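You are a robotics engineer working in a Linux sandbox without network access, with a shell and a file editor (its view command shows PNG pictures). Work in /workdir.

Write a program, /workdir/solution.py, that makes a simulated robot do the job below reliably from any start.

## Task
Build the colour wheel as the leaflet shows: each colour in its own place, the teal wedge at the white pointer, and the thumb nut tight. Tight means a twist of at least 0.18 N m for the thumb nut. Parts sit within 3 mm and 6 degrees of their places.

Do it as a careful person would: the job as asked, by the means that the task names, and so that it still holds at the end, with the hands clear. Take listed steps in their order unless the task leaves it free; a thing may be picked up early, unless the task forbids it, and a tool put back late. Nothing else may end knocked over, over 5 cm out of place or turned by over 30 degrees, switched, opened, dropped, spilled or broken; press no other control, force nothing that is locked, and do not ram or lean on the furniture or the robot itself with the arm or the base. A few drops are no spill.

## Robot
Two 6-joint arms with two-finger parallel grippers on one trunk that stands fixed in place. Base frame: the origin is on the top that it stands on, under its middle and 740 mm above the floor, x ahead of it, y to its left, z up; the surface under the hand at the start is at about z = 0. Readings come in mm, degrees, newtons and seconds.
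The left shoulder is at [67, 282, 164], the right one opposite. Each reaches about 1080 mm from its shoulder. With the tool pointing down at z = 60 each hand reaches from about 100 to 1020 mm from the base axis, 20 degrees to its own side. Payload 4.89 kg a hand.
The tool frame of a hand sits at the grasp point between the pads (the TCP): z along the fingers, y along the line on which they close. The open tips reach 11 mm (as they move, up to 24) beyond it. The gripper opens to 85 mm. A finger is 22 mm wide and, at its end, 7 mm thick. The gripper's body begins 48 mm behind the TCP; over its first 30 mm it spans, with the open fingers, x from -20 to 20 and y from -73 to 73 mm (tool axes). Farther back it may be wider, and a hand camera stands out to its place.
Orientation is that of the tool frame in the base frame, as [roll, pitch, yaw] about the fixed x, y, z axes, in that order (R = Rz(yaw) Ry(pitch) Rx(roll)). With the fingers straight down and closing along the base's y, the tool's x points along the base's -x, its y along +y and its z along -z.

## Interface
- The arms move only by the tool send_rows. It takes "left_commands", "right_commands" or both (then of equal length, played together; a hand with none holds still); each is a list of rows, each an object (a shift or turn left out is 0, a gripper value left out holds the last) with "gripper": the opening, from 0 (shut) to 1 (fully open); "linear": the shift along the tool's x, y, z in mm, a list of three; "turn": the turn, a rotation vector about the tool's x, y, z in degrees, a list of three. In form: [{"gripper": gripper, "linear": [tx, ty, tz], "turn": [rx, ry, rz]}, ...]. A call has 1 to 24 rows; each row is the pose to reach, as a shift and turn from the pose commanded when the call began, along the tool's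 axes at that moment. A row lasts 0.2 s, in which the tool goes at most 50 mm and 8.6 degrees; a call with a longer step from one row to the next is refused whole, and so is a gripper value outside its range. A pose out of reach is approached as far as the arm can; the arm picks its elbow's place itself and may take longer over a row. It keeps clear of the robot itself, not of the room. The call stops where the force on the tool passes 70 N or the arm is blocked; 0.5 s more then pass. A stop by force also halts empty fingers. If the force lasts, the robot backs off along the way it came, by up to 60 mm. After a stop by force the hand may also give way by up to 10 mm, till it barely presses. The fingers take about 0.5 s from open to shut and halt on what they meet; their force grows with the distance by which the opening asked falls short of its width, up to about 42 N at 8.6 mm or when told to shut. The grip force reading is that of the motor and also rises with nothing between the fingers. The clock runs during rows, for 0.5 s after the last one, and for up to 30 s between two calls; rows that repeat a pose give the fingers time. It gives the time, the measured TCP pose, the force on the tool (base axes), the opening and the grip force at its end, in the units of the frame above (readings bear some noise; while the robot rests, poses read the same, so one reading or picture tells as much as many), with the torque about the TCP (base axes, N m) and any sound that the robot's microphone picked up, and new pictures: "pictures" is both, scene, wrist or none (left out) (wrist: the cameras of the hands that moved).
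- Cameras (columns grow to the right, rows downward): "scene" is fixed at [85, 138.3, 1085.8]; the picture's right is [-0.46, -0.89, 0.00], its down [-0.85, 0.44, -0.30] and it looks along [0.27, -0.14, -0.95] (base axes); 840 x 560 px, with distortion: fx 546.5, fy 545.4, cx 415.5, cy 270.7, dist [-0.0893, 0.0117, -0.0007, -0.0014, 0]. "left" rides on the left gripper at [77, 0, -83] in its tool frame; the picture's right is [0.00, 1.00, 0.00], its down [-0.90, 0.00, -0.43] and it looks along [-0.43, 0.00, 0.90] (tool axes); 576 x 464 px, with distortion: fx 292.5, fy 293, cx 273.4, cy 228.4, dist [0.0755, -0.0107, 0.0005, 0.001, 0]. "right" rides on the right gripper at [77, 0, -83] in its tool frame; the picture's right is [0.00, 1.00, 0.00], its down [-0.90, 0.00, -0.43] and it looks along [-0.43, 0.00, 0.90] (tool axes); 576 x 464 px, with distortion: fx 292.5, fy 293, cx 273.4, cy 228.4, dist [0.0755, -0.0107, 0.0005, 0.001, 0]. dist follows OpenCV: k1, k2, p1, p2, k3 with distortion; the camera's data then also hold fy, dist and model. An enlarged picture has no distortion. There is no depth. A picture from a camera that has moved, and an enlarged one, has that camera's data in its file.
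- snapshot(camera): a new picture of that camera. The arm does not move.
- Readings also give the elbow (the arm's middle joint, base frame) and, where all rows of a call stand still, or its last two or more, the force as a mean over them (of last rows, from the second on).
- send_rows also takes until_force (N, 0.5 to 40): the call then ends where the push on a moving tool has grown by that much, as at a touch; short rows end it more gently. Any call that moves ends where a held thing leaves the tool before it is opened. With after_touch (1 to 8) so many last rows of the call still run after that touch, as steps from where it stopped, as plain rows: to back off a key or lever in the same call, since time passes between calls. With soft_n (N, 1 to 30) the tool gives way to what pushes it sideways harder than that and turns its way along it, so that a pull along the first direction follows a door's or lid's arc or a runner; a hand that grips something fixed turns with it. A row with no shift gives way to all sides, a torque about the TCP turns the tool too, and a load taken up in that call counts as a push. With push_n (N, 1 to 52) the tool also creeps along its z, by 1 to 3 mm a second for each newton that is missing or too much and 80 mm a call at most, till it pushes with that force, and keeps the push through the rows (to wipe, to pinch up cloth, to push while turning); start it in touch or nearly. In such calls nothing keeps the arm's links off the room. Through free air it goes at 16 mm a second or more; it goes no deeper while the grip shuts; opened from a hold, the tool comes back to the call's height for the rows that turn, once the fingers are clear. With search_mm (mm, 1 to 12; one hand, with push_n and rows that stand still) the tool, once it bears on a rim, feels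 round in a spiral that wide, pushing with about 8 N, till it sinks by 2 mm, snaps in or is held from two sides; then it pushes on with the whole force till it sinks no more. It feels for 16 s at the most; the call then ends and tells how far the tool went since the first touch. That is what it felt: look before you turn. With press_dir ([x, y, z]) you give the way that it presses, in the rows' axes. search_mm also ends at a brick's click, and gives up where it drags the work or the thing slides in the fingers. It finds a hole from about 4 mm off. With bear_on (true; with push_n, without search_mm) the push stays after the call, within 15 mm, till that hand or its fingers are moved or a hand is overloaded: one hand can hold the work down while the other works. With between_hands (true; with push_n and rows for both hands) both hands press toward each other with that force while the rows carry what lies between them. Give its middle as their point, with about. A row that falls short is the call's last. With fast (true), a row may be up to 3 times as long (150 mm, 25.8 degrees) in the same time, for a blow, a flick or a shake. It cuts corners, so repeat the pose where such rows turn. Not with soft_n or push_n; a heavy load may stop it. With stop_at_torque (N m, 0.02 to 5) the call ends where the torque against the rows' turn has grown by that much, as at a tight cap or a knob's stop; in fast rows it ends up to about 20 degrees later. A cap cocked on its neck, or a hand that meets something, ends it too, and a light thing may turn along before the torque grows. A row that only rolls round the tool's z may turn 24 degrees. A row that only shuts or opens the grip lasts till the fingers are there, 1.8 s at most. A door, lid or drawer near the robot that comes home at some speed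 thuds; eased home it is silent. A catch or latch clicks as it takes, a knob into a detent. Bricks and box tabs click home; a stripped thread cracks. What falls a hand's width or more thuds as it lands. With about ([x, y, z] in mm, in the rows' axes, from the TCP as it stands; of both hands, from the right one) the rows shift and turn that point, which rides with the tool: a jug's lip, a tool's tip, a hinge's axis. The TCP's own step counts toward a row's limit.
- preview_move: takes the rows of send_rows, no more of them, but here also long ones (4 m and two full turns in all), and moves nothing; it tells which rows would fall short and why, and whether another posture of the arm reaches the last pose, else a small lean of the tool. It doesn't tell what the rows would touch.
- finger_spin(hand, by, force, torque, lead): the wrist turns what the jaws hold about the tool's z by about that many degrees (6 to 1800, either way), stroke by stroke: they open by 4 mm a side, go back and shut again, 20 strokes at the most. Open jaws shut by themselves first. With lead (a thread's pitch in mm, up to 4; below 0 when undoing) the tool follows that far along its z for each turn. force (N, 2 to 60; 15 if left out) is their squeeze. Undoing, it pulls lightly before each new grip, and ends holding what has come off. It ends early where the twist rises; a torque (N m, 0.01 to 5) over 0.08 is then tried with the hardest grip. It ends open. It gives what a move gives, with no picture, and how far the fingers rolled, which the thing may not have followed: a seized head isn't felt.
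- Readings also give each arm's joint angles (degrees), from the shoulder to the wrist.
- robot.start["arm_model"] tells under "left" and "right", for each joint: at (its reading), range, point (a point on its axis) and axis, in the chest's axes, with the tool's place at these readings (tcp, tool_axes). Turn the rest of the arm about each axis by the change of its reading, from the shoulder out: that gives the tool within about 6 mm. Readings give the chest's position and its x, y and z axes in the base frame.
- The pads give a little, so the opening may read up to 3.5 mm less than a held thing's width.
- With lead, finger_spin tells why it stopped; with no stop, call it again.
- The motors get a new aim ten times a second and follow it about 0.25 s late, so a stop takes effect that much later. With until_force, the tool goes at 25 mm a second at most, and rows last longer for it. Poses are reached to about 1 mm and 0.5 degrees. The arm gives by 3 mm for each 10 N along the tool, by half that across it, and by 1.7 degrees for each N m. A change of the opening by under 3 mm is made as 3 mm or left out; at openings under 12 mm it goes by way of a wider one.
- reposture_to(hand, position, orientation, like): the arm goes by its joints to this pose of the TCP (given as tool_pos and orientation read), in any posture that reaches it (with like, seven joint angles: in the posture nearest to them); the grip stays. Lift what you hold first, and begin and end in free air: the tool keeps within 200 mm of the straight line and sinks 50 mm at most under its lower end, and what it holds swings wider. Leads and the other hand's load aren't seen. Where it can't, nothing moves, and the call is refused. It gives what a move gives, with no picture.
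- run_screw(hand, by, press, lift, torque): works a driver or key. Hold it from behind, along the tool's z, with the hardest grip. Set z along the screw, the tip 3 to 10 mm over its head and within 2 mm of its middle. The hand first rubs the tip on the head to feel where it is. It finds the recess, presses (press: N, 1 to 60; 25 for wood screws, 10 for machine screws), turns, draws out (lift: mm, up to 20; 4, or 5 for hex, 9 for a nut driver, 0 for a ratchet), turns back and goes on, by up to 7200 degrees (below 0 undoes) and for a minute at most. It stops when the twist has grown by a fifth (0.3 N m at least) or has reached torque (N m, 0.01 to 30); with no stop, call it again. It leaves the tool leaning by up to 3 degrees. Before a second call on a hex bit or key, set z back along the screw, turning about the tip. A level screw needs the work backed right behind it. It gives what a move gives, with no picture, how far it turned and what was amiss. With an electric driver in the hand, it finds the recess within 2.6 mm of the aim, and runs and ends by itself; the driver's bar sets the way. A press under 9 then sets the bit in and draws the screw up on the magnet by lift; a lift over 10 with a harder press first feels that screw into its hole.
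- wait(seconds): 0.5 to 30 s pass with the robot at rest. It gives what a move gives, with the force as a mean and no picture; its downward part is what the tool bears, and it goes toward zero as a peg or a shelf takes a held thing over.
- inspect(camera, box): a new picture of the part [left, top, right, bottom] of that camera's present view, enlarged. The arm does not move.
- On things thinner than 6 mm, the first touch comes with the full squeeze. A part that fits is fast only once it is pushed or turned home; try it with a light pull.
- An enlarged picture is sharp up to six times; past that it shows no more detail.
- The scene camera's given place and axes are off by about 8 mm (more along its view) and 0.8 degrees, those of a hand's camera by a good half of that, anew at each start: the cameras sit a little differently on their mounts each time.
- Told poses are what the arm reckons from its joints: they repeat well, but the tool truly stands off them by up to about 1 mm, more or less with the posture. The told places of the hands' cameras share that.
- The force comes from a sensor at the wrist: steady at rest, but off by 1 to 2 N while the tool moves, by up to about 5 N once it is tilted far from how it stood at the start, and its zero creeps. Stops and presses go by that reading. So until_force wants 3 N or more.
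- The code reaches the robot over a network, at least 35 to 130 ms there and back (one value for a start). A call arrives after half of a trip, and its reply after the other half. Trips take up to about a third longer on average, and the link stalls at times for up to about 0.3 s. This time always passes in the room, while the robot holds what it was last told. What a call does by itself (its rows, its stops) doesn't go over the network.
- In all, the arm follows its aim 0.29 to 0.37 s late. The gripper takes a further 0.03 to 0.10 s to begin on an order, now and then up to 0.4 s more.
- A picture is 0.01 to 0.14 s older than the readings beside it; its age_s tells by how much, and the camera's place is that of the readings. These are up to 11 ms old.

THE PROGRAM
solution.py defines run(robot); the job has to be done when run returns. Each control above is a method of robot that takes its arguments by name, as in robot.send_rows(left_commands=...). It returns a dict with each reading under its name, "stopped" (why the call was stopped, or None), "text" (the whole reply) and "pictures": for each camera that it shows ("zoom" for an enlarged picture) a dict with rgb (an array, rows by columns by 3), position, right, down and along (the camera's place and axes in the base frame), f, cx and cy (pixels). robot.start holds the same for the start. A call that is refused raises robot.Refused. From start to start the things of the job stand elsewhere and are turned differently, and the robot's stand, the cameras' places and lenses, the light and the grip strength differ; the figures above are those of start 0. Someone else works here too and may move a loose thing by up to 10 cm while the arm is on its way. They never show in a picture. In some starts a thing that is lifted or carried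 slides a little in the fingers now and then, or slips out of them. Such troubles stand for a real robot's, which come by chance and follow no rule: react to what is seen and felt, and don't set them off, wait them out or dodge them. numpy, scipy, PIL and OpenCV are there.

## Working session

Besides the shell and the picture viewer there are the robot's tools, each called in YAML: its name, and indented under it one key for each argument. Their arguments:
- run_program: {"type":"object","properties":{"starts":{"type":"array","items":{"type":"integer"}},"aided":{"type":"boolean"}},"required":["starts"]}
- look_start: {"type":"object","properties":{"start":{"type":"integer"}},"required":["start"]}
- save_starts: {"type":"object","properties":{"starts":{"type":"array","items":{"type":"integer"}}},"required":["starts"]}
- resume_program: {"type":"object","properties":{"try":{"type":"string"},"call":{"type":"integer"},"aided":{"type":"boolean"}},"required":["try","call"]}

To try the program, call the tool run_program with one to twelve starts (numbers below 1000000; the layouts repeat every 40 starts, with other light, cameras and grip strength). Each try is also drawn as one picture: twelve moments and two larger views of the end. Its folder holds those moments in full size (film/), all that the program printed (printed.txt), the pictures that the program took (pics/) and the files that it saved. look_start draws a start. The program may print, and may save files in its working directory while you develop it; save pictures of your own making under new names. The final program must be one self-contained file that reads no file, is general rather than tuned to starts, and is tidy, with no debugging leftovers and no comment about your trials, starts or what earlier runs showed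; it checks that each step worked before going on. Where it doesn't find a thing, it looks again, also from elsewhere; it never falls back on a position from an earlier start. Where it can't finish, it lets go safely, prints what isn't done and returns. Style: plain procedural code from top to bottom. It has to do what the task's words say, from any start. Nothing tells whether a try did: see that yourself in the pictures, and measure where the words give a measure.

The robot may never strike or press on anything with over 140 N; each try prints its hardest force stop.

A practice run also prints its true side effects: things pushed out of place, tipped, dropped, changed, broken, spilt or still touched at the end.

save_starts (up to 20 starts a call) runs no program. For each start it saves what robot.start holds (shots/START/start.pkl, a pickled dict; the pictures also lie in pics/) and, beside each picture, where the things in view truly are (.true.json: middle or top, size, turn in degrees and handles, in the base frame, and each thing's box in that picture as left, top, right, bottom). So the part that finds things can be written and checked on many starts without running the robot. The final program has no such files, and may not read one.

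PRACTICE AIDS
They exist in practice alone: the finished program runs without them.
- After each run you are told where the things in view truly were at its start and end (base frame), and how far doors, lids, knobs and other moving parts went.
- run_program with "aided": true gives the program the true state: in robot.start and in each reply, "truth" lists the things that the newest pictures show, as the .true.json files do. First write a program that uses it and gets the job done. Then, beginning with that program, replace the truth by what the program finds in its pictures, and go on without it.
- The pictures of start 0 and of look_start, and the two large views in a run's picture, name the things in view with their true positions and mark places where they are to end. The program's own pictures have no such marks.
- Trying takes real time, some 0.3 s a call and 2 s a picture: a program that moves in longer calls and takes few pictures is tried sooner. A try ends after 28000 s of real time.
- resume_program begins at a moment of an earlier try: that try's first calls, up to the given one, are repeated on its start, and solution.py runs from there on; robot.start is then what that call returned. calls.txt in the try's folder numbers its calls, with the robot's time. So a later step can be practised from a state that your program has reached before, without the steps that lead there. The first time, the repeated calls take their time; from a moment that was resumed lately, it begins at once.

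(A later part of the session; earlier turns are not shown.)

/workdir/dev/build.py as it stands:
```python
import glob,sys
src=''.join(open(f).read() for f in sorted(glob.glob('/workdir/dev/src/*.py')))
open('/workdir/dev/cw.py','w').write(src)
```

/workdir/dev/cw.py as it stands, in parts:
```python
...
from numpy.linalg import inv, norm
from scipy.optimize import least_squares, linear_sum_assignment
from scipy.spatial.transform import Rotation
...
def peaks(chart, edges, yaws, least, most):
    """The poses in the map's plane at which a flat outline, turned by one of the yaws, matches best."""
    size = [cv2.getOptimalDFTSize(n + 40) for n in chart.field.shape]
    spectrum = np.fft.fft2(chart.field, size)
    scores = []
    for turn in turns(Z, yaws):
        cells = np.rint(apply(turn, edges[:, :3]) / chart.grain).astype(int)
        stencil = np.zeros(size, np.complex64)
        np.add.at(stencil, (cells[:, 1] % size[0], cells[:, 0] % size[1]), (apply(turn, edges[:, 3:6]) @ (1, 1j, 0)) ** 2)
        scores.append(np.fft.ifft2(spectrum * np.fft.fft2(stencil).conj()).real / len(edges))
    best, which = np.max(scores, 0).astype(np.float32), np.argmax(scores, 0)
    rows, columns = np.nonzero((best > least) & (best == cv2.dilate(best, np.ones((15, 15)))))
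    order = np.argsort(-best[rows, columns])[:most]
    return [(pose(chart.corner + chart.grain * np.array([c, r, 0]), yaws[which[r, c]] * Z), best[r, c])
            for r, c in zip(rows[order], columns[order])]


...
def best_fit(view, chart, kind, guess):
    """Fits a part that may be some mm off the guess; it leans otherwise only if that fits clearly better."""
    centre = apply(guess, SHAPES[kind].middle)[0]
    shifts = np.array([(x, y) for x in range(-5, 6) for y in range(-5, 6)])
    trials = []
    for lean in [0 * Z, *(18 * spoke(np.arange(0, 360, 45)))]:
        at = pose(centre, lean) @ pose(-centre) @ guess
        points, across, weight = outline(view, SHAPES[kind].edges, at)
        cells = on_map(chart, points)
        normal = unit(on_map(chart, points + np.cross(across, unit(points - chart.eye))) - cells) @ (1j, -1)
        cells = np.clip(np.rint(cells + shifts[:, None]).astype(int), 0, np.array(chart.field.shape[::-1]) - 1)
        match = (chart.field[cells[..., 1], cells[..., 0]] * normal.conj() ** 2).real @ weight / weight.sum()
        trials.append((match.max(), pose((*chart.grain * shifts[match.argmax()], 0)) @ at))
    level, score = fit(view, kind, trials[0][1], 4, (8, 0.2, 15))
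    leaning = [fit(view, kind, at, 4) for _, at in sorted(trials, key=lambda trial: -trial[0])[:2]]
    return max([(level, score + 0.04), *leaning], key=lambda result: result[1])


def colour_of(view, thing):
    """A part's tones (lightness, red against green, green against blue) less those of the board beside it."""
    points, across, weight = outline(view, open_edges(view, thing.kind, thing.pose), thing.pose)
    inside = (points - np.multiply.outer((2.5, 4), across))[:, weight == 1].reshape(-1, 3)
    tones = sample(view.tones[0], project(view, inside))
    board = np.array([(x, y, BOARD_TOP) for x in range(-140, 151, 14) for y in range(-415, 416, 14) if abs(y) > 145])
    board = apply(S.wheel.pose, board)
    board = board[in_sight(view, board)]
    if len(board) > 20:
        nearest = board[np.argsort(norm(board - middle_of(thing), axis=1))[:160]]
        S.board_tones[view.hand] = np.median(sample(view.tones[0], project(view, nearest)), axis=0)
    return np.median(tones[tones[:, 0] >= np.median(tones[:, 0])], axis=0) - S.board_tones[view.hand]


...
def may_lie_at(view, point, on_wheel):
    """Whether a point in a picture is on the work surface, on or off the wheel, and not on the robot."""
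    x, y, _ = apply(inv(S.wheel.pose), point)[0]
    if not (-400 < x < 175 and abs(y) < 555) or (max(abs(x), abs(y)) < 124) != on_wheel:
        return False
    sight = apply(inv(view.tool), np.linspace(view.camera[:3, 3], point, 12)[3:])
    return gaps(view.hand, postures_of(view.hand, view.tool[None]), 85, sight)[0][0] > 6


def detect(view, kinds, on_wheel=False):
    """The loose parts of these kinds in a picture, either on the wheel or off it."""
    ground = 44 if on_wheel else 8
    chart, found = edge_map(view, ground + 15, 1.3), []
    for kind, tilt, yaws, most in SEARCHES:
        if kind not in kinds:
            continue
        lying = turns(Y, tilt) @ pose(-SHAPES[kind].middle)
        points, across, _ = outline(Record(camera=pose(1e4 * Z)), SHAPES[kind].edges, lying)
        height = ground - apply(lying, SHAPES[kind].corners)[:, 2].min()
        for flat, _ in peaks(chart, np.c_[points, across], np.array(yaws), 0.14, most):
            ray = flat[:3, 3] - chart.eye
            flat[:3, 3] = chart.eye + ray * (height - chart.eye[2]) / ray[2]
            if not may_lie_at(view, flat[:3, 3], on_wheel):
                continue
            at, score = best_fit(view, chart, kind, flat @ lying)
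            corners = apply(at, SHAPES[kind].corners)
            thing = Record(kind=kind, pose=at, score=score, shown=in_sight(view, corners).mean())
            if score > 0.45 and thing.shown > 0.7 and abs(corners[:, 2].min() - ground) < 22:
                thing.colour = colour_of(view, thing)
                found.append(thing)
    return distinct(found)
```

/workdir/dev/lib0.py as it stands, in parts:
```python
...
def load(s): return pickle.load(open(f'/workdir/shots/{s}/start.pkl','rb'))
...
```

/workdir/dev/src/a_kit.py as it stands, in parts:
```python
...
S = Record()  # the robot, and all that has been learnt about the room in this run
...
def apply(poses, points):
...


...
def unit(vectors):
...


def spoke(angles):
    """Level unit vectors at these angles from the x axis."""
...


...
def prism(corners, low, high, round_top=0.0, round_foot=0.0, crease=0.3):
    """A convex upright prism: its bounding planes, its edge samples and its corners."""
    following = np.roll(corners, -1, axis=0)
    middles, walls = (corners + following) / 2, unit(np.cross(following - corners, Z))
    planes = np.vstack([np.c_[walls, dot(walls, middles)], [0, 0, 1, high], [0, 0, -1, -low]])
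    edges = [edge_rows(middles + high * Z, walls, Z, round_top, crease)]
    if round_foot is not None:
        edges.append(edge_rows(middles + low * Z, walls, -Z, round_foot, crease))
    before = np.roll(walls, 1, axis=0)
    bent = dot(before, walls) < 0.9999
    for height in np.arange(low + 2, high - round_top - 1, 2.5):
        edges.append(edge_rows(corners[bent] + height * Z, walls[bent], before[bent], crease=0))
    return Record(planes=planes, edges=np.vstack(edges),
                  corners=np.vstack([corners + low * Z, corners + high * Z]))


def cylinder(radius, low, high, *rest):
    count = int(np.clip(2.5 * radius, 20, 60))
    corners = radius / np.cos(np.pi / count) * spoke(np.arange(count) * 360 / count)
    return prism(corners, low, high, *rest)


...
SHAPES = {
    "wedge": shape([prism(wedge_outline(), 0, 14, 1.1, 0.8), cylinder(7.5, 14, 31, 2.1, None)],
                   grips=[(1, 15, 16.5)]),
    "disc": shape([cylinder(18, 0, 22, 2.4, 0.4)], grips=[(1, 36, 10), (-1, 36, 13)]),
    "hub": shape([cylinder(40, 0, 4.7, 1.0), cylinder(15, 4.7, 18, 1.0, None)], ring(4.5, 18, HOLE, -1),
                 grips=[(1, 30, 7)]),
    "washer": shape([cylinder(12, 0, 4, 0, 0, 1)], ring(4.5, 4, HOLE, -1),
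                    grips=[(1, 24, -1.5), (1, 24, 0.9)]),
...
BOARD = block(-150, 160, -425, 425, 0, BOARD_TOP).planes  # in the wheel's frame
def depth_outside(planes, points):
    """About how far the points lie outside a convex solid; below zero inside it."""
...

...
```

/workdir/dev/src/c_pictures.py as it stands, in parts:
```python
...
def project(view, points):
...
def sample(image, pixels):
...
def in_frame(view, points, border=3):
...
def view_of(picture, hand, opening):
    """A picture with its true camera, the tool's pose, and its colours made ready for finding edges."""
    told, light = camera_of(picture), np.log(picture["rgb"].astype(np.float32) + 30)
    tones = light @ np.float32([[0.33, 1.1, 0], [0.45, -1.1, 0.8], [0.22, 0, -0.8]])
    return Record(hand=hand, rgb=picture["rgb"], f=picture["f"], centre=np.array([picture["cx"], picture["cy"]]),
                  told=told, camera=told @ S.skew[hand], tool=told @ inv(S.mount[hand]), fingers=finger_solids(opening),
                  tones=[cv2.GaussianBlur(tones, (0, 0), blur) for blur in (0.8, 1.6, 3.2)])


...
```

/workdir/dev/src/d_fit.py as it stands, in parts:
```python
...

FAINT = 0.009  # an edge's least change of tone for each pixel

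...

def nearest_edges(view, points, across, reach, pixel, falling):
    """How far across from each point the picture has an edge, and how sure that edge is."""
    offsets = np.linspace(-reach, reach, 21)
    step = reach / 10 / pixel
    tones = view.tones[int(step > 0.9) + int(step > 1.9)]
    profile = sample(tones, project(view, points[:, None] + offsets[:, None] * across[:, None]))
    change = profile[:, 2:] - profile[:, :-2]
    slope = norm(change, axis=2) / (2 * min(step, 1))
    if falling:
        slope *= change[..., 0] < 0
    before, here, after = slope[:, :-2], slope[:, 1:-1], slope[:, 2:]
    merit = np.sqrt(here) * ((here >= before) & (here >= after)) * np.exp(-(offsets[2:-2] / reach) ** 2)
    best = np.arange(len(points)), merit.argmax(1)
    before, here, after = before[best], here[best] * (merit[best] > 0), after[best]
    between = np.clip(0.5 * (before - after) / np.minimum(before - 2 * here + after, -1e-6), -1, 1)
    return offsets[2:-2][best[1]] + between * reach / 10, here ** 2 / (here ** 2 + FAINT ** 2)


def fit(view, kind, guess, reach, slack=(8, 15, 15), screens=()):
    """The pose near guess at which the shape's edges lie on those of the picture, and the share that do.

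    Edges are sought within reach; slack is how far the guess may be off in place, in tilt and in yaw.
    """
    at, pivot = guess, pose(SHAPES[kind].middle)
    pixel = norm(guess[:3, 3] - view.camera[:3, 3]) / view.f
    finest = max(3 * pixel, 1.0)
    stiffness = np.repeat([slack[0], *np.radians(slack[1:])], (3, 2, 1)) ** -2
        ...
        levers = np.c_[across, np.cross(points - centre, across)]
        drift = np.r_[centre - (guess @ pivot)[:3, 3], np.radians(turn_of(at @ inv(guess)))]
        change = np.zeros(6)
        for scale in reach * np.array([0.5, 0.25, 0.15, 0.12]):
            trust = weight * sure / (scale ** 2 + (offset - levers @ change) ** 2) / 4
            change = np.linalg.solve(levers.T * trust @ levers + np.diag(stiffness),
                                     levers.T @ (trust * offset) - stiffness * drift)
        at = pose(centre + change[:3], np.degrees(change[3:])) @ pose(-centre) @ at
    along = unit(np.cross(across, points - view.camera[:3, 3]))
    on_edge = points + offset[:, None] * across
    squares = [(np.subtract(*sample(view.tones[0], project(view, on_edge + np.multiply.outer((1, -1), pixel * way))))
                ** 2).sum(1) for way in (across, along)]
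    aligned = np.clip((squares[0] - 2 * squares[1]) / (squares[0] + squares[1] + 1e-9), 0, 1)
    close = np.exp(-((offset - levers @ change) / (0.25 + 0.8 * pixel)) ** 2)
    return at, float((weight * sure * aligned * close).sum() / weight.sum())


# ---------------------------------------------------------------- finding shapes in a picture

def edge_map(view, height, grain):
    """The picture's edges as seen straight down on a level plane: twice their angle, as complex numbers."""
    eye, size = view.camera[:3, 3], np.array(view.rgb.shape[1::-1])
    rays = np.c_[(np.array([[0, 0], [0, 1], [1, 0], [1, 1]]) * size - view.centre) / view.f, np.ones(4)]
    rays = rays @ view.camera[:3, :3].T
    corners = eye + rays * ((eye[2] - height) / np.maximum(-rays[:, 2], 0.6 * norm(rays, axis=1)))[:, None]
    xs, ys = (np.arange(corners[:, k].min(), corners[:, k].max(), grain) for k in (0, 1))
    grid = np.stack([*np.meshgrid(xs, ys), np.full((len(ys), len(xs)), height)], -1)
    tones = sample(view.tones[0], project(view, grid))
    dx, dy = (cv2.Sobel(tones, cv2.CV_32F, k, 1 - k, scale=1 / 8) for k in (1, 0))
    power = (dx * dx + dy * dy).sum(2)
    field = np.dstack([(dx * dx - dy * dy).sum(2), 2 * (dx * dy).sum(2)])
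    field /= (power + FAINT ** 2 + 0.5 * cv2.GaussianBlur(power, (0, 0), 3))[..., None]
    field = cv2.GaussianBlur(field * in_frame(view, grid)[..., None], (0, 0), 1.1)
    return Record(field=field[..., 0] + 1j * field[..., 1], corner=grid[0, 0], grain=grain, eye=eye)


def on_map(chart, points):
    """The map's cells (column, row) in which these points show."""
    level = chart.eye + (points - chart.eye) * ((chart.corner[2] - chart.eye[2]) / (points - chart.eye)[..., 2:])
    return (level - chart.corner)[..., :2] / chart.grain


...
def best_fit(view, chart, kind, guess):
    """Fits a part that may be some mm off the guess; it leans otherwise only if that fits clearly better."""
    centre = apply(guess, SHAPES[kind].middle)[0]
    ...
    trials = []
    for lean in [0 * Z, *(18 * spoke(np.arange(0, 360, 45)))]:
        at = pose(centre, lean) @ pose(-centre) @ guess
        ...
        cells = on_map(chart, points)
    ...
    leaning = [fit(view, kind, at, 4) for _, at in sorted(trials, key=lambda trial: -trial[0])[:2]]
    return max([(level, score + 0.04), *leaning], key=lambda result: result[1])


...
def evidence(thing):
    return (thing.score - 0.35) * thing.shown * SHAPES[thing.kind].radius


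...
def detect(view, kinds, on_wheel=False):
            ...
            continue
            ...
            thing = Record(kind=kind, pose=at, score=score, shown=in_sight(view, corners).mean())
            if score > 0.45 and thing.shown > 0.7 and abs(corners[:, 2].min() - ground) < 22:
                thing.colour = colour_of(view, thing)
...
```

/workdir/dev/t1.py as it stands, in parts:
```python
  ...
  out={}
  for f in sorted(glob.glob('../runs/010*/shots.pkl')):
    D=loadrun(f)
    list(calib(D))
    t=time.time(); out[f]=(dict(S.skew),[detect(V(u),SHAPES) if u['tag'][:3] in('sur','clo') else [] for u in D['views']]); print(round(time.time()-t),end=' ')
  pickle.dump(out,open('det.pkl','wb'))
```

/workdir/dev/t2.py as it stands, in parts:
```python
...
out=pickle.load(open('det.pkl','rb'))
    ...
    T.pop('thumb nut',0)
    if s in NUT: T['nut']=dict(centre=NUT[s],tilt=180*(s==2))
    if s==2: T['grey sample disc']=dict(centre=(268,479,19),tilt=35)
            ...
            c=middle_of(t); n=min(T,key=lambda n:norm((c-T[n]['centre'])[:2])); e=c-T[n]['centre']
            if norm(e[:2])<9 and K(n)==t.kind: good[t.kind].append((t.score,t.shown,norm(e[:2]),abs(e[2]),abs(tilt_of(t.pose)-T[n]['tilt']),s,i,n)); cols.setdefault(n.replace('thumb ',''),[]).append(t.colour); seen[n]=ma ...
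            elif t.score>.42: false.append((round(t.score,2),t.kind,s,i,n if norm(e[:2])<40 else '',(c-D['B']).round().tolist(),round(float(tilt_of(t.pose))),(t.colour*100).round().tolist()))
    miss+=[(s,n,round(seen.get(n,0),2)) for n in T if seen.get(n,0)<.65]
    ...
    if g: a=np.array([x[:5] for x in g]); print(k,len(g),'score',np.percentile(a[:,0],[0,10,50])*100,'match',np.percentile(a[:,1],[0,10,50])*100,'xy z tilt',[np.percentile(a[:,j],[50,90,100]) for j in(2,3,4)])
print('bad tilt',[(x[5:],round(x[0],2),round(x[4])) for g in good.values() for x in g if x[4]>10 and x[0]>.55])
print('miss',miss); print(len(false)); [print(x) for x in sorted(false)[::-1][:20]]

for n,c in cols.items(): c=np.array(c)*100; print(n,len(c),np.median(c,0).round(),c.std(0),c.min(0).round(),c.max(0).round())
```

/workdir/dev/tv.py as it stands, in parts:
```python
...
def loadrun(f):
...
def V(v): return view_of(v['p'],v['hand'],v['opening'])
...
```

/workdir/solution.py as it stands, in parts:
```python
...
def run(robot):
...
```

View /workdir/dev/a.png

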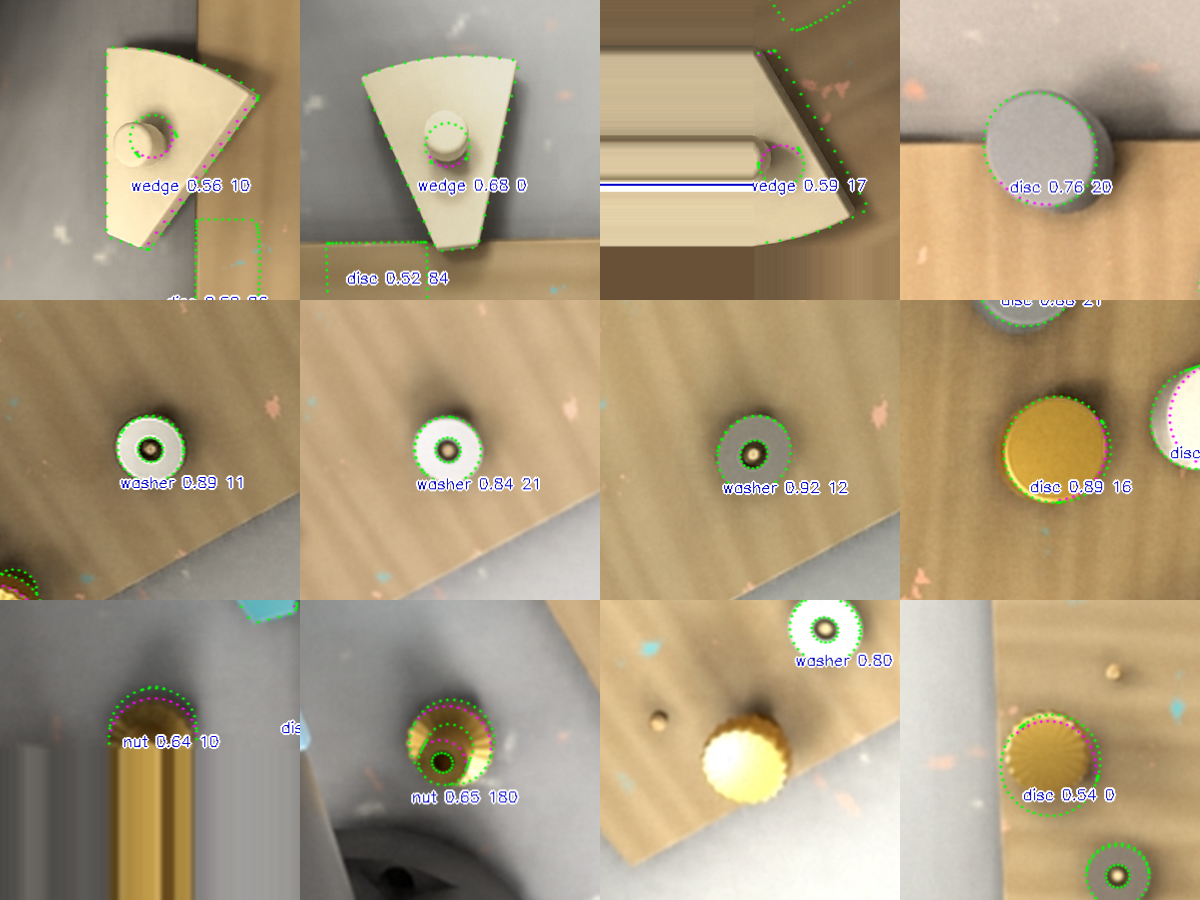

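```bash
cd /workdir/dev; python3 - <<'E'
f='src/c_pictures.py'; s=open(f).read()
s=s.replace("tones=[cv2.GaussianBlur(tones, (0, 0), blur) for blur in (0.8, 1.6, 3.2)])","tones=cv2.GaussianBlur(tones, (0, 0), 0.8))")
open(f,'w').write(s)
f='src/a_kit.py'; s=open(f).read()
s=s.replace("cylinder(12, 0, 4, 0, 0, 1)","cylinder(12, 0, 4, 0, None, 1)")
s=s.replace("for height in np.arange(low + 2, high - round_top - 1, 2.5):","for height in np.arange(low + 3, high - round_top - 1, 2.5):")
s=s.replace("cylinder(7.5, 14, 31, 2.1, None)]","cylinder(7.5, 14, 31, 2.1, None, 0.6)]")
s=s.replace("count = int(np.clip(2.5 * radius, 20, 60))","count = int(np.clip(2.5 * radius, 28, 60))")
open(f,'w').write(s)
f='src/d_fit.py'; s=open(f).read()
s=s.replace("view.tones[0]","view.tones")
i=s.index('def nearest_edges'); j=s.index('def fit(')
s=s[:i]+'''def nearest_edges(view, points, across, reach, pixel, falling):
    """How far across from each point the picture has a sharp edge, and how sure that edge is."""
    middle = project(view, points)
    normal = project(view, points + 0.75 * pixel * across) - middle
    count = int(reach / pixel / 0.75) + 5
    line = middle[:, None] + np.arange(-count, count + 1)[:, None] * normal[:, None]
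    sideways = 2 * normal[:, None, ::-1] * (1, -1)
    one, two, three = (sample(view.tones, line + side * sideways) for side in (-1, 0, 1))
    profile = (one + two + three) / 3
    change = profile[:, 2:] - profile[:, :-2]
    slope = norm(change, axis=2) / 1.5
    if falling:
        slope *= change[..., 0] < 0
    before, here, after = slope[:, 3:-5], slope[:, 4:-4], slope[:, 5:-3]
    sharp = here - np.minimum(slope[:, :-8], slope[:, 8:]) - norm(one - three, axis=2)[:, 5:-5] / 4
    sharp = np.maximum(sharp, 0) * ((here >= before) & (here >= after))
    offsets = 0.75 * pixel * np.arange(5 - count, count - 4)
    best = np.arange(len(points)), (np.sqrt(sharp) * np.exp(-(offsets / reach) ** 2)).argmax(1)
    before, here, after, sharp = before[best], here[best], after[best], sharp[best]
    between = np.clip(0.5 * (before - after) / np.minimum(before - 2 * here + after, -1e-6), -1, 1)
    return offsets[best[1]] + 0.75 * pixel * between, sharp ** 2 / (sharp ** 2 + FAINT ** 2)


'''+s[j:]
i=s.index('    along = unit(np.cross(across, points - view.camera[:3, 3]))'); j=s.index('# ---------------------------------------------------------------- finding')
s=s[:i]+'''    close = np.exp(-((offset - levers @ change) / ((0.6 if kind == "nut" else 0.2) + 0.8 * pixel)) ** 2)
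    return at, float((weight * sure * close).sum() / weight.sum())


'''+s[j:]
i=s.index('    xs, ys = (np.arange(corners'); j=s.index('def on_map')
s=s[:i]+'''    fine = int(np.clip(round(grain * view.f / (eye[2] - height)), 1, 5))
    first, counts = np.r_[corners[:, :2].min(0), height], np.ptp(corners[:, :2], axis=0) // grain
    xs, ys = (first[k] + grain * ((np.arange(counts[k] * fine) + 0.5) / fine - 0.5) for k in (0, 1))
    grid = np.stack([*np.meshgrid(xs, ys), np.full((len(ys), len(xs)), height)], -1)
    tones = sample(view.tones, project(view, grid))
    dx, dy = (cv2.Sobel(tones, cv2.CV_32F, k, 1 - k, scale=1 / 8) for k in (1, 0))
    slope = np.sqrt((dx * dx + dy * dy).sum(2))
    sharp = np.maximum(slope - cv2.GaussianBlur(slope, (0, 0), 2.5), 0) * in_frame(view, grid)
    field = np.dstack([(dx * dx - dy * dy).sum(2), 2 * (dx * dy).sum(2)])
    field *= (sharp ** 2 / (sharp ** 2 + (0.6 * FAINT) ** 2) / (slope ** 2 + 1e-9))[..., None]
    field = cv2.resize(field, None, fx=1 / fine, fy=1 / fine, interpolation=cv2.INTER_AREA)
    field = fine * cv2.GaussianBlur(field, (0, 0), 1.1)
    return Record(field=field[..., 0] + 1j * field[..., 1], corner=first, grain=grain, eye=eye)


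'''+s[j:]
s=s.replace("""    for lean in [0 * Z, *(18 * spoke(np.arange(0, 360, 45)))]:""","""    for lean in [0 * Z, *(11 * spoke(np.arange(0, 360, 60))), *(22 * spoke(np.arange(0, 360, 30)))]:""")
s=s.replace("""[:2]]
    return max([(level, score + 0.04), *leaning], key=lambda result: result[1])""","""[:3]]
    on_brink = abs(depth_outside(BOARD[:4], apply(inv(S.wheel.pose), centre))[0]) < SHAPES[kind].radius
    at, other = max(leaning, key=lambda result: result[1])
    return (at, other) if other > score + (0.03 if on_brink else 0.15) else (level, score)""")
s=s.replace("FAINT = 0.009","FAINT = 0.008")
s=s.replace("if score > 0.45 and thing.shown > 0.7","if score > 0.35 and thing.shown > 0.8")
s=s.replace("(thing.score - 0.35) * thing.shown","(thing.score - 0.25) * thing.shown")
open(f,'w').write(s)
f='t1.py'; s=open(f).read()
s=s.replace("for f in sorted(glob.glob('../runs/010*/shots.pkl')):\n    D=loadrun(f)","def one(f):\n    cv2.setNumThreads(1); D=loadrun(f)").replace("end=' ')\n","end=' '); return out[f]\n  import multiprocessing as mp; F=sorted(glob.glob('../runs/010*/shots.pkl')); out=dict(zip(F,mp.Pool(2).map(one,F)))\n")
open(f,'w').write(s)
s=open('t2.py').read().replace("t.score>.42","t.score>.3").replace("<.65]","<.55]").replace("34:(234","13:(91,-46,14),17:(211,-408,14),38:(264,-415,14),34:(234").replace("180*(s==2)","180*(s in(2,13))").replace("for n,c in cols","if len(sys.argv)>1:\n  for n,c in cols").replace("[:20]","[:12]").replace("x[0]>.55","x[0]>.45")
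open('t2.py','w').write(s)
E
export OMP_NUM_THREADS=1 OPENBLAS_NUM_THREADS=1; python3 build.py; time python3 t1.py; python3 t2.py
```

```text
44 39 44 36 44 31 39 38 31 35 wedge 238 score [53.9 72.  79.6] match [ 80.6 100.  100. ] xy z tilt [array([1.4, 2.8, 7.4]), array([ 3.3,  6.5, 15.4]), array([0.1, 0.8, 6. ])]
disc 102 score [60.4 84.1 91.6] match [ 83.3 100.  100. ] xy z tilt [array([1.4, 2.6, 8.3]), array([ 1.9,  5.6, 11.9]), array([ 2.4,  9.9, 24. ])]
hub 20 score [70.6 74.2 86.8] match [ 89.7  94.1 100. ] xy z tilt [array([1.4, 3.7, 5. ]), array([1.9, 4.9, 5.4]), array([0. , 0. , 0.1])]
washer 37 score [75.7 84.4 92.3] match [100. 100. 100.] xy z tilt [array([1.2, 3.8, 4.8]), array([2.8, 4.9, 5.7]), array([0., 0., 0.])]
nut 17 score [75.6 79.1 85. ] match [100. 100. 100.] xy z tilt [array([3.1, 4.8, 5.5]), array([ 4.9,  7.9, 12. ]), array([  0. ,  12.8, 165.4])]
bad tilt [((0, 6, 'black sample disc'), 0.89, 11), ((10, 7, 'grey sample disc'), 0.81, 21), ((13, 6, 'white sample disc'), 0.94, 18), ((13, 6, 'grey sample disc'), 0.86, 24), ((13, 7, 'grey sample disc'), 0.83, 12), ((17, 10, 'grey sample disc'), 0.93, 10), ((17, 11, 'black sample disc'), 0.99, 14), ((34, 6, 'black sample disc'), 0.94, 10), ((34, 7, 'gold sample disc'), 0.95, 17), ((34, 7, 'grey sample disc'), 0.94, 14), ((38, 9, 'white sample disc'), 0.99, 11), ((0, 21, 'nut'), 0.86, 13), ((9, 20, 'nut'), 0.82, 12), ((13, 14, 'nut'), 0.97, 165)]
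miss []
216
(0.73, 'nut', 34, 9, 'gold sample disc', [-60.0, 368.0, 31.0], 19, [49.0, -1.0, 32.0])
(0.73, 'disc', 38, 5, '', [169.0, 115.0, 21.0], 73, [40.0, -13.0, -17.0])
(0.73, 'disc', 38, 5, '', [169.0, 80.0, 21.0], 72, [41.0, -13.0, -17.0])
(0.73, 'disc', 20, 5, '', [169.0, 96.0, 22.0], 73, [48.0, -14.0, -16.0])
(0.73, 'disc', 2, 5, '', [167.0, 140.0, 23.0], 73, [46.0, -14.0, -17.0])
(0.72, 'nut', 9, 16, '', [173.0, -109.0, 17.0], 71, [34.0, -14.0, -15.0])
(0.72, 'nut', 9, 5, '', [174.0, 93.0, 24.0], 72, [46.0, -18.0, -17.0])
(0.72, 'disc', 34, 5, '', [168.0, 175.0, 21.0], 73, [38.0, -15.0, -17.0])
(0.71, 'nut', 34, 5, '', [177.0, 93.0, 12.0], 71, [41.0, -20.0, -20.0])
(0.71, 'disc', 17, 5, '', [169.0, 115.0, 22.0], 74, [46.0, -14.0, -16.0])
(0.71, 'disc', 7, 17, '', [164.0, -105.0, 41.0], 71, [23.0, -12.0, -15.0])
(0.71, 'disc', 0, 15, '', [164.0, -106.0, 41.0], 71, [25.0, -11.0, -14.0])
real	3m50.985s
user	6m7.791s
sys	0m6.521s
```

```bash
cd /workdir/dev; python3 - <<'E'
f='src/d_fit.py'; s=open(f).read()
s=s.replace("""    return at, float((weight * sure * close).sum() / weight.sum())
""","""    facing = across @ view.camera[:3, :2]
    sides = 2 * (facing[:, 0] > 0) + (facing[:, 1] > 0)
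    held, all_of = np.bincount(sides, weight * sure * close, 4), np.bincount(sides, weight, 4)
    return at, float(0.6 * held.sum() / all_of.sum() + 0.4 * (held / (all_of + 1e-9))[all_of > weight.sum() / 10].min())
""")
i=s.index("    level, score = fit(view, kind, trials[0][1]"); j=s.index("def colour_of")
s=s[:i]+'''    level, score = fit(view, kind, trials[0][1], 4, (8, 0.2, 15))
    trials.sort(key=lambda trial: -trial[0])
    off_board = depth_outside(BOARD[:4], apply(inv(S.wheel.pose), centre))[0]
    margin = 0.03 if 0 < off_board < SHAPES[kind].radius else 0.15
    if score > 0.95 - margin or trials[0][0] < 0.3:
        return level, score
    at, other = max((fit(view, kind, at, 4) for _, at in trials[:3]), key=lambda result: result[1])
    return (at, other) if other > score + margin else (level, score)


'''+s[j:]
s=s.replace("-400 < x < 175","-400 < x < 160")
s=s.replace("""for flat, _ in peaks(chart, np.c_[points, across], np.array(yaws), 0.14, most):""","""for flat, match in peaks(chart, np.c_[points, across], np.array(yaws), 0.2, most):""")
s=s.replace("thing = Record(kind=kind, pose=at, score=score,","thing = Record(kind=kind, pose=at, score=score, match=match,")
s=s.replace("""    spectrum = np.fft.fft2(chart.field, size)""","""    spectrum = fft2(chart.field.astype(np.complex64), size)""").replace("np.fft.ifft2(spectrum * np.fft.fft2(stencil).conj())","ifft2(spectrum * fft2(stencil).conj())")
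open(f,'w').write(s)
f='src/a_kit.py'; s=open(f).read()
s=s.replace("from scipy.optimize","from scipy.fft import fft2, ifft2\nfrom scipy.optimize")
open(f,'w').write(s)
s=open('t2.py').read().replace("t.score,t.shown,","t.score,t.match,")
open('t2.py','w').write(s)
E
export OMP_NUM_THREADS=1 OPENBLAS_NUM_THREADS=1; python3 build.py; time python3 t1.py; python3 t2.py; python3 - <<'E'
from tv import *
import cProfile,pstats
D=loadrun('../runs/010_start40/shots.pkl'); S.skew=pickle.load(open('det.pkl','rb'))['../runs/010_start40/shots.pkl'][0]
cProfile.run("[detect(V(u),SHAPES) for u in D['views'][5:9]]",'/tmp/p'); pstats.Stats('/tmp/p').sort_stats('cumtime').print_stats('cw.py',12)
E
```

```text
28 26 29 32 27 35 29 31 34 31 wedge 238 score [46.6 65.7 74.3] match [38.1 52.4 64. ] xy z tilt [array([1.5, 2.8, 7.4]), array([ 3.4,  6.9, 15.4]), array([0.1, 0.8, 9.6])]
disc 102 score [52.4 77.2 88.8] match [46.2 53.7 63.7] xy z tilt [array([1.3, 2.5, 8.3]), array([ 1.7,  5.6, 11.9]), array([ 2.5,  8.8, 24. ])]
hub 20 score [60.7 65.3 83.9] match [54.8 56.8 67. ] xy z tilt [array([1.4, 3.7, 5. ]), array([1.9, 4.9, 5.4]), array([0. , 0. , 0.1])]
washer 38 score [68.2 82.5 91. ] match [63.1 72.7 92.4] xy z tilt [array([1.2, 3.7, 4.8]), array([2.8, 4.9, 5.7]), array([0., 0., 0.])]
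nut 17 score [67.7 71.8 80.2] match [24.7 29.  37.6] xy z tilt [array([3.1, 5.2, 5.5]), array([3.8, 7.7, 7.9]), array([  0. ,  72.3, 180. ])]
bad tilt [((0, 6, 'black sample disc'), 0.87, 11), ((10, 7, 'grey sample disc'), 0.73, 22), ((13, 6, 'white sample disc'), 0.92, 18), ((13, 6, 'grey sample disc'), 0.79, 24), ((17, 11, 'black sample disc'), 0.98, 14), ((34, 6, 'black sample disc'), 0.93, 10), ((34, 7, 'gold sample disc'), 0.93, 17), ((34, 7, 'grey sample disc'), 0.91, 14), ((38, 9, 'white sample disc'), 0.99, 11), ((0, 21, 'nut'), 0.83, 10), ((2, 16, 'nut'), 0.68, 180), ((13, 14, 'nut'), 0.96, 165)]
miss [(17, 'navy wedge', 0.55)]
63
(0.66, 'nut', 34, 9, 'gold sample disc', [-60.0, 368.0, 31.0], 19, [49.0, -1.0, 32.0])
(0.63, 'disc', 2, 14, '', [149.0, -77.0, 23.0], 72, [-11.0, -0.0, 1.0])
(0.61, 'nut', 20, 17, '', [-137.0, -303.0, 22.0], 58, [-9.0, 0.0, 1.0])
(0.61, 'disc', 0, 15, '', [148.0, -85.0, 31.0], 74, [-10.0, 1.0, 0.0])
(0.57, 'nut', 9, 18, '', [-145.0, -318.0, 18.0], 84, [-3.0, -0.0, 0.0])
(0.57, 'nut', 2, 15, 'teal wedge', [-147.0, -310.0, 17.0], 56, [-4.0, -1.0, -0.0])
(0.57, 'disc', 34, 15, '', [149.0, -86.0, 23.0], 74, [-7.0, 1.0, 1.0])
(0.56, 'nut', 10, 7, 'cream wedge', [-179.0, 347.0, 19.0], 83, [14.0, -14.0, -18.0])
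(0.56, 'nut', 2, 8, '', [-111.0, 132.0, 23.0], 66, [-9.0, 0.0, -1.0])
(0.55, 'nut', 0, 10, '', [-124.0, 423.0, 24.0], 78, [11.0, 1.0, 0.0])
(0.54, 'nut', 38, 19, 'mustard wedge', [62.0, -187.0, 25.0], 61, [-21.0, 0.0, 0.0])
(0.53, 'nut', 38, 11, 'cream wedge', [-62.0, 309.0, 19.0], 92, [47.0, -9.0, -8.0])
Thu Dec 24 03:58:45 2026    /tmp/p

         3120761 function calls (3120157 primitive calls) in 12.637 seconds

   Ordered by: cumulative time
   List reduced from 293 to 49 due to restriction <'cw.py'>
   List reduced from 49 to 12 due to restriction <12>

   ncalls  tottime  percall  cumtime  percall filename:lineno(function)
        4    0.014    0.003   12.564    3.141 /workdir/dev/cw.py:711(detect)
      112    0.881    0.008    8.621    0.077 /workdir/dev/cw.py:644(best_fit)
      406    0.472    0.001    5.744    0.014 /workdir/dev/cw.py:554(fit)
      392    0.002    0.000    4.087    0.010 /workdir/dev/cw.py:663(<genexpr>)
       36    0.257    0.007    2.524    0.070 /workdir/dev/cw.py:615(peaks)
     4599    0.629    0.000    1.965    0.000 /workdir/dev/cw.py:506(outline)
     2391    0.477    0.000    1.370    0.001 /workdir/dev/cw.py:531(nearest_edges)
      841    0.036    0.000    1.223    0.001 /workdir/dev/cw.py:522(open_edges)
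     7202    0.683    0.000    1.068    0.000 /workdir/dev/cw.py:487(behind)
      989    0.032    0.000    0.886    0.001 /workdir/dev/cw.py:495(in_sight)
    12105    0.350    0.000    0.690    0.000 /workdir/dev/cw.py:21(pose)
        4    0.067    0.017    0.640    0.160 /workdir/dev/cw.py:588(edge_map)


real	3m7.863s
user	4m54.535s
sys	0m4.945s
```

```bash
cd /workdir; ls; ls dev dev/src; cat dev/build.py; cat dev/src/a_kit.py
```

```text
dev
pics
runs
shots
solution.py
start0
dev:
__pycache__
a.png
build.py
col0.py
col1.py
col2.py
cw.py
det.pkl
kin0.py
lib0.py
m0.png
m1.png
m2.png
m3.png
meas.py
meas2.py
mo.py
mont.py
par0.pkl
par1.pkl
par2.pkl
src
t1.py
t2.py
t3.py
tr.py
tv.py

dev/src:
a_kit.py
b_arm.py
c_pictures.py
d_fit.py
import glob,sys
src=''.join(open(f).read() for f in sorted(glob.glob('/workdir/dev/src/*.py')))
open('/workdir/dev/cw.py','w').write(src)
"""Builds the colour wheel: ten wedges, four discs, the hub plate, the washer and the thumb nut.

Every thing is found by fitting the edges of its known shape to a picture. Lengths are in mm and
angles in degrees; a pose is a 4x4 matrix, in the robot's base frame unless said otherwise.
"""
from types import SimpleNamespace as Record

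import cv2
import numpy as np
from numpy.linalg import inv, norm
from scipy.fft import fft2, ifft2
from scipy.optimize import least_squares, linear_sum_assignment
from scipy.spatial.transform import Rotation

S = Record()  # the robot, and all that has been learnt about the room in this run
X, Y, Z = np.eye(3)


# ---------------------------------------------------------------- geometry

def pose(shift=(0, 0, 0), turn=(0, 0, 0)):
    """The pose, or poses, with this shift and this rotation vector."""
    shift, turn = np.broadcast_arrays(np.asarray(shift, float), np.asarray(turn, float))
    result = np.tile(np.eye(4), shift.shape[:-1] + (1, 1))
    matrices = Rotation.from_rotvec(np.radians(turn.reshape(-1, 3))).as_matrix()
    result[..., :3, :3] = matrices.reshape(shift.shape + (3,))
    result[..., :3, 3] = shift
    return result


def turns(axis, angles):
    return pose(turn=np.multiply.outer(angles, axis))


def turn_of(poses):
    return np.degrees(Rotation.from_matrix(poses[..., :3, :3]).as_rotvec())


def tilt_of(poses):
    return np.degrees(np.arccos(np.clip(poses[..., 2, 2], -1, 1)))


def apply(poses, points):
    return points @ np.swapaxes(poses[..., :3, :3], -1, -2) + poses[..., None, :3, 3]


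def dot(a, b):
    return np.einsum("...i,...i", a, b)


def unit(vectors):
    return vectors / np.maximum(norm(vectors, axis=-1, keepdims=True), 1e-9)


def spoke(angles):
    """Level unit vectors at these angles from the x axis."""
    angles = np.radians(angles)
    return np.multiply.outer(np.cos(angles), X) + np.multiply.outer(np.sin(angles), Y)


def segment_distance(points, a, b):
    along = np.clip(dot(points - a, b - a) / dot(b - a, b - a), 0, 1)
    return norm(points - a - along[..., None] * (b - a), axis=-1)


# ---------------------------------------------------------------- the kit's shapes

def edge_rows(points, wall, cap, rounding=0.0, crease=1.0):
    """Edge samples: point, the normals of its two faces, rounding, and its weight as a crease."""
    ones = np.ones((len(points), 1))
    return np.hstack([points, wall * ones, cap * ones, rounding * ones, crease * ones])


def prism(corners, low, high, round_top=0.0, round_foot=0.0, crease=0.3):
    """A convex upright prism: its bounding planes, its edge samples and its corners."""
    following = np.roll(corners, -1, axis=0)
    middles, walls = (corners + following) / 2, unit(np.cross(following - corners, Z))
    planes = np.vstack([np.c_[walls, dot(walls, middles)], [0, 0, 1, high], [0, 0, -1, -low]])
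    edges = [edge_rows(middles + high * Z, walls, Z, round_top, crease)]
    if round_foot is not None:
        edges.append(edge_rows(middles + low * Z, walls, -Z, round_foot, crease))
    before = np.roll(walls, 1, axis=0)
    bent = dot(before, walls) < 0.9999
    for height in np.arange(low + 3, high - round_top - 1, 2.5):
        edges.append(edge_rows(corners[bent] + height * Z, walls[bent], before[bent], crease=0))
    return Record(planes=planes, edges=np.vstack(edges),
                  corners=np.vstack([corners + low * Z, corners + high * Z]))


def cylinder(radius, low, high, *rest):
    count = int(np.clip(2.5 * radius, 28, 60))
    corners = radius / np.cos(np.pi / count) * spoke(np.arange(count) * 360 / count)
    return prism(corners, low, high, *rest)


def block(x0, x1, y0, y1, low, high):
    return prism(np.array([[x0, y0, 0], [x1, y0, 0], [x1, y1, 0], [x0, y1, 0]], float), low, high)


def ring(radius, height, angles, outward=1, cap=Z, centre=(0, 0, 0)):
    """Edge samples of a flat face's round border: its outline, or a hole with outward -1."""
    return edge_rows(centre + radius * spoke(angles) + height * Z, outward * spoke(angles), cap)


def shape(prisms, *more_edges, **facts):
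    corners = np.vstack([piece.corners for piece in prisms])
    middle = (corners.min(0) + corners.max(0)) / 2
    return Record(solids=[piece.planes for piece in prisms], corners=corners, middle=middle,
                  radius=norm(corners - middle, axis=1).max(),
                  edges=np.vstack([piece.edges for piece in prisms] + list(more_edges)), **facts)


def wedge_outline():
    """Seen from above: the knob is at the origin and the wide end lies along x."""
    arc = 97.0 * spoke(np.linspace(-17.15, 17.15, 13)) - 65.0 * X
    left, right = np.array([-37.0, 7.63, 0]), np.array([-37.0, -7.63, 0])
    return np.vstack([arc[:-1], np.linspace(arc[-1], left, 15)[:-1],
                      np.linspace(left, right, 5)[:-1], np.linspace(right, arc[0], 15)[:-1]])


def wheel_shape():
    """The wheel's base, with the origin on the table under the stud and x toward the pointer."""
    result = shape([block(-124, 124, -124, 124, 12, 43.5), cylinder(26, 43, 50), cylinder(4, 50, 84)])
    edges = [ring(104.95, 43.5, np.arange(0, 360, 3)), ring(26, 49.6, np.arange(0, 360, 10)),
             ring(98.4, 43.5, np.add.outer(36 * np.arange(10), np.linspace(-12, 12, 7)).ravel(), -1)]
    for angle in 18 + 36 * np.arange(10):
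        for side in spoke([angle - 90, angle + 90]):
            points = np.outer(np.linspace(38, 90, 7), spoke(angle)) + 1.25 * side + 43.3 * Z
            edges.append(edge_rows(points, side, Z))
    for x, y in DISC_SEATS.values():
        edges.append(ring(22.53, 43.5, np.arange(0, 360, 12), centre=(x, y, 0)))
        edges.append(ring(18.2, 43.5, np.arange(0, 360, 15), -1, centre=(x, y, 0)))
    result.edges = np.vstack(edges)
    return result


# The leaflet: the wedges go clockwise from the pointer, the discs into the corner rings.
WEDGE_ORDER = ["teal", "navy", "plum", "pink", "red", "coral", "mustard", "cream", "brown", "sage"]
DISC_SEATS = {"white": (96, 96), "grey": (96, -96), "black": (-96, -96), "gold": (-96, 96)}
STEPS = ([(name, "wedge", turns(Z, -36 * k) @ pose((66, 0, 36))) for k, name in enumerate(WEDGE_ORDER)]
         + [(name, "disc", pose((x, y, 36))) for name, (x, y) in DISC_SEATS.items()]
         + [("hub plate", "hub", pose(50 * Z)), ("washer", "washer", pose(68 * Z)),
            ("thumb nut", "nut", pose(84 * Z))])

# A grip is (the end of the part that the hand comes from, width, how deep the pads may go).
HOLE = np.arange(0, 360, 20)
SHAPES = {
    "wedge": shape([prism(wedge_outline(), 0, 14, 1.1, 0.8), cylinder(7.5, 14, 31, 2.1, None, 0.6)],
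                   grips=[(1, 15, 16.5)]),
    "disc": shape([cylinder(18, 0, 22, 2.4, 0.4)], grips=[(1, 36, 10), (-1, 36, 13)]),
    "hub": shape([cylinder(40, 0, 4.7, 1.0), cylinder(15, 4.7, 18, 1.0, None)], ring(4.5, 18, HOLE, -1),
                 grips=[(1, 30, 7)]),
    "washer": shape([cylinder(12, 0, 4, 0, None, 1)], ring(4.5, 4, HOLE, -1),
                    grips=[(1, 24, -1.5), (1, 24, 0.9)]),
    "nut": shape([cylinder(14.5, 18, 27, 1.0, 0.3), cylinder(8, 0, 18, 0, 0)],
                 ring(3.5, 0, HOLE, -1, -Z), grips=[(1, 30, 16), (-1, 16, 16)]),
    "wheel": wheel_shape(),
}
BOARD_TOP = 12.0
BOARD = block(-150, 160, -425, 425, 0, BOARD_TOP).planes  # in the wheel's frame


def depth_outside(planes, points):
    """About how far the points lie outside a convex solid; below zero inside it."""
    return (points @ planes[:, :3].T - planes[:, 3]).max(-1)


def middle_of(thing):
    return apply(thing.pose, SHAPES[thing.kind].middle)[0]
```

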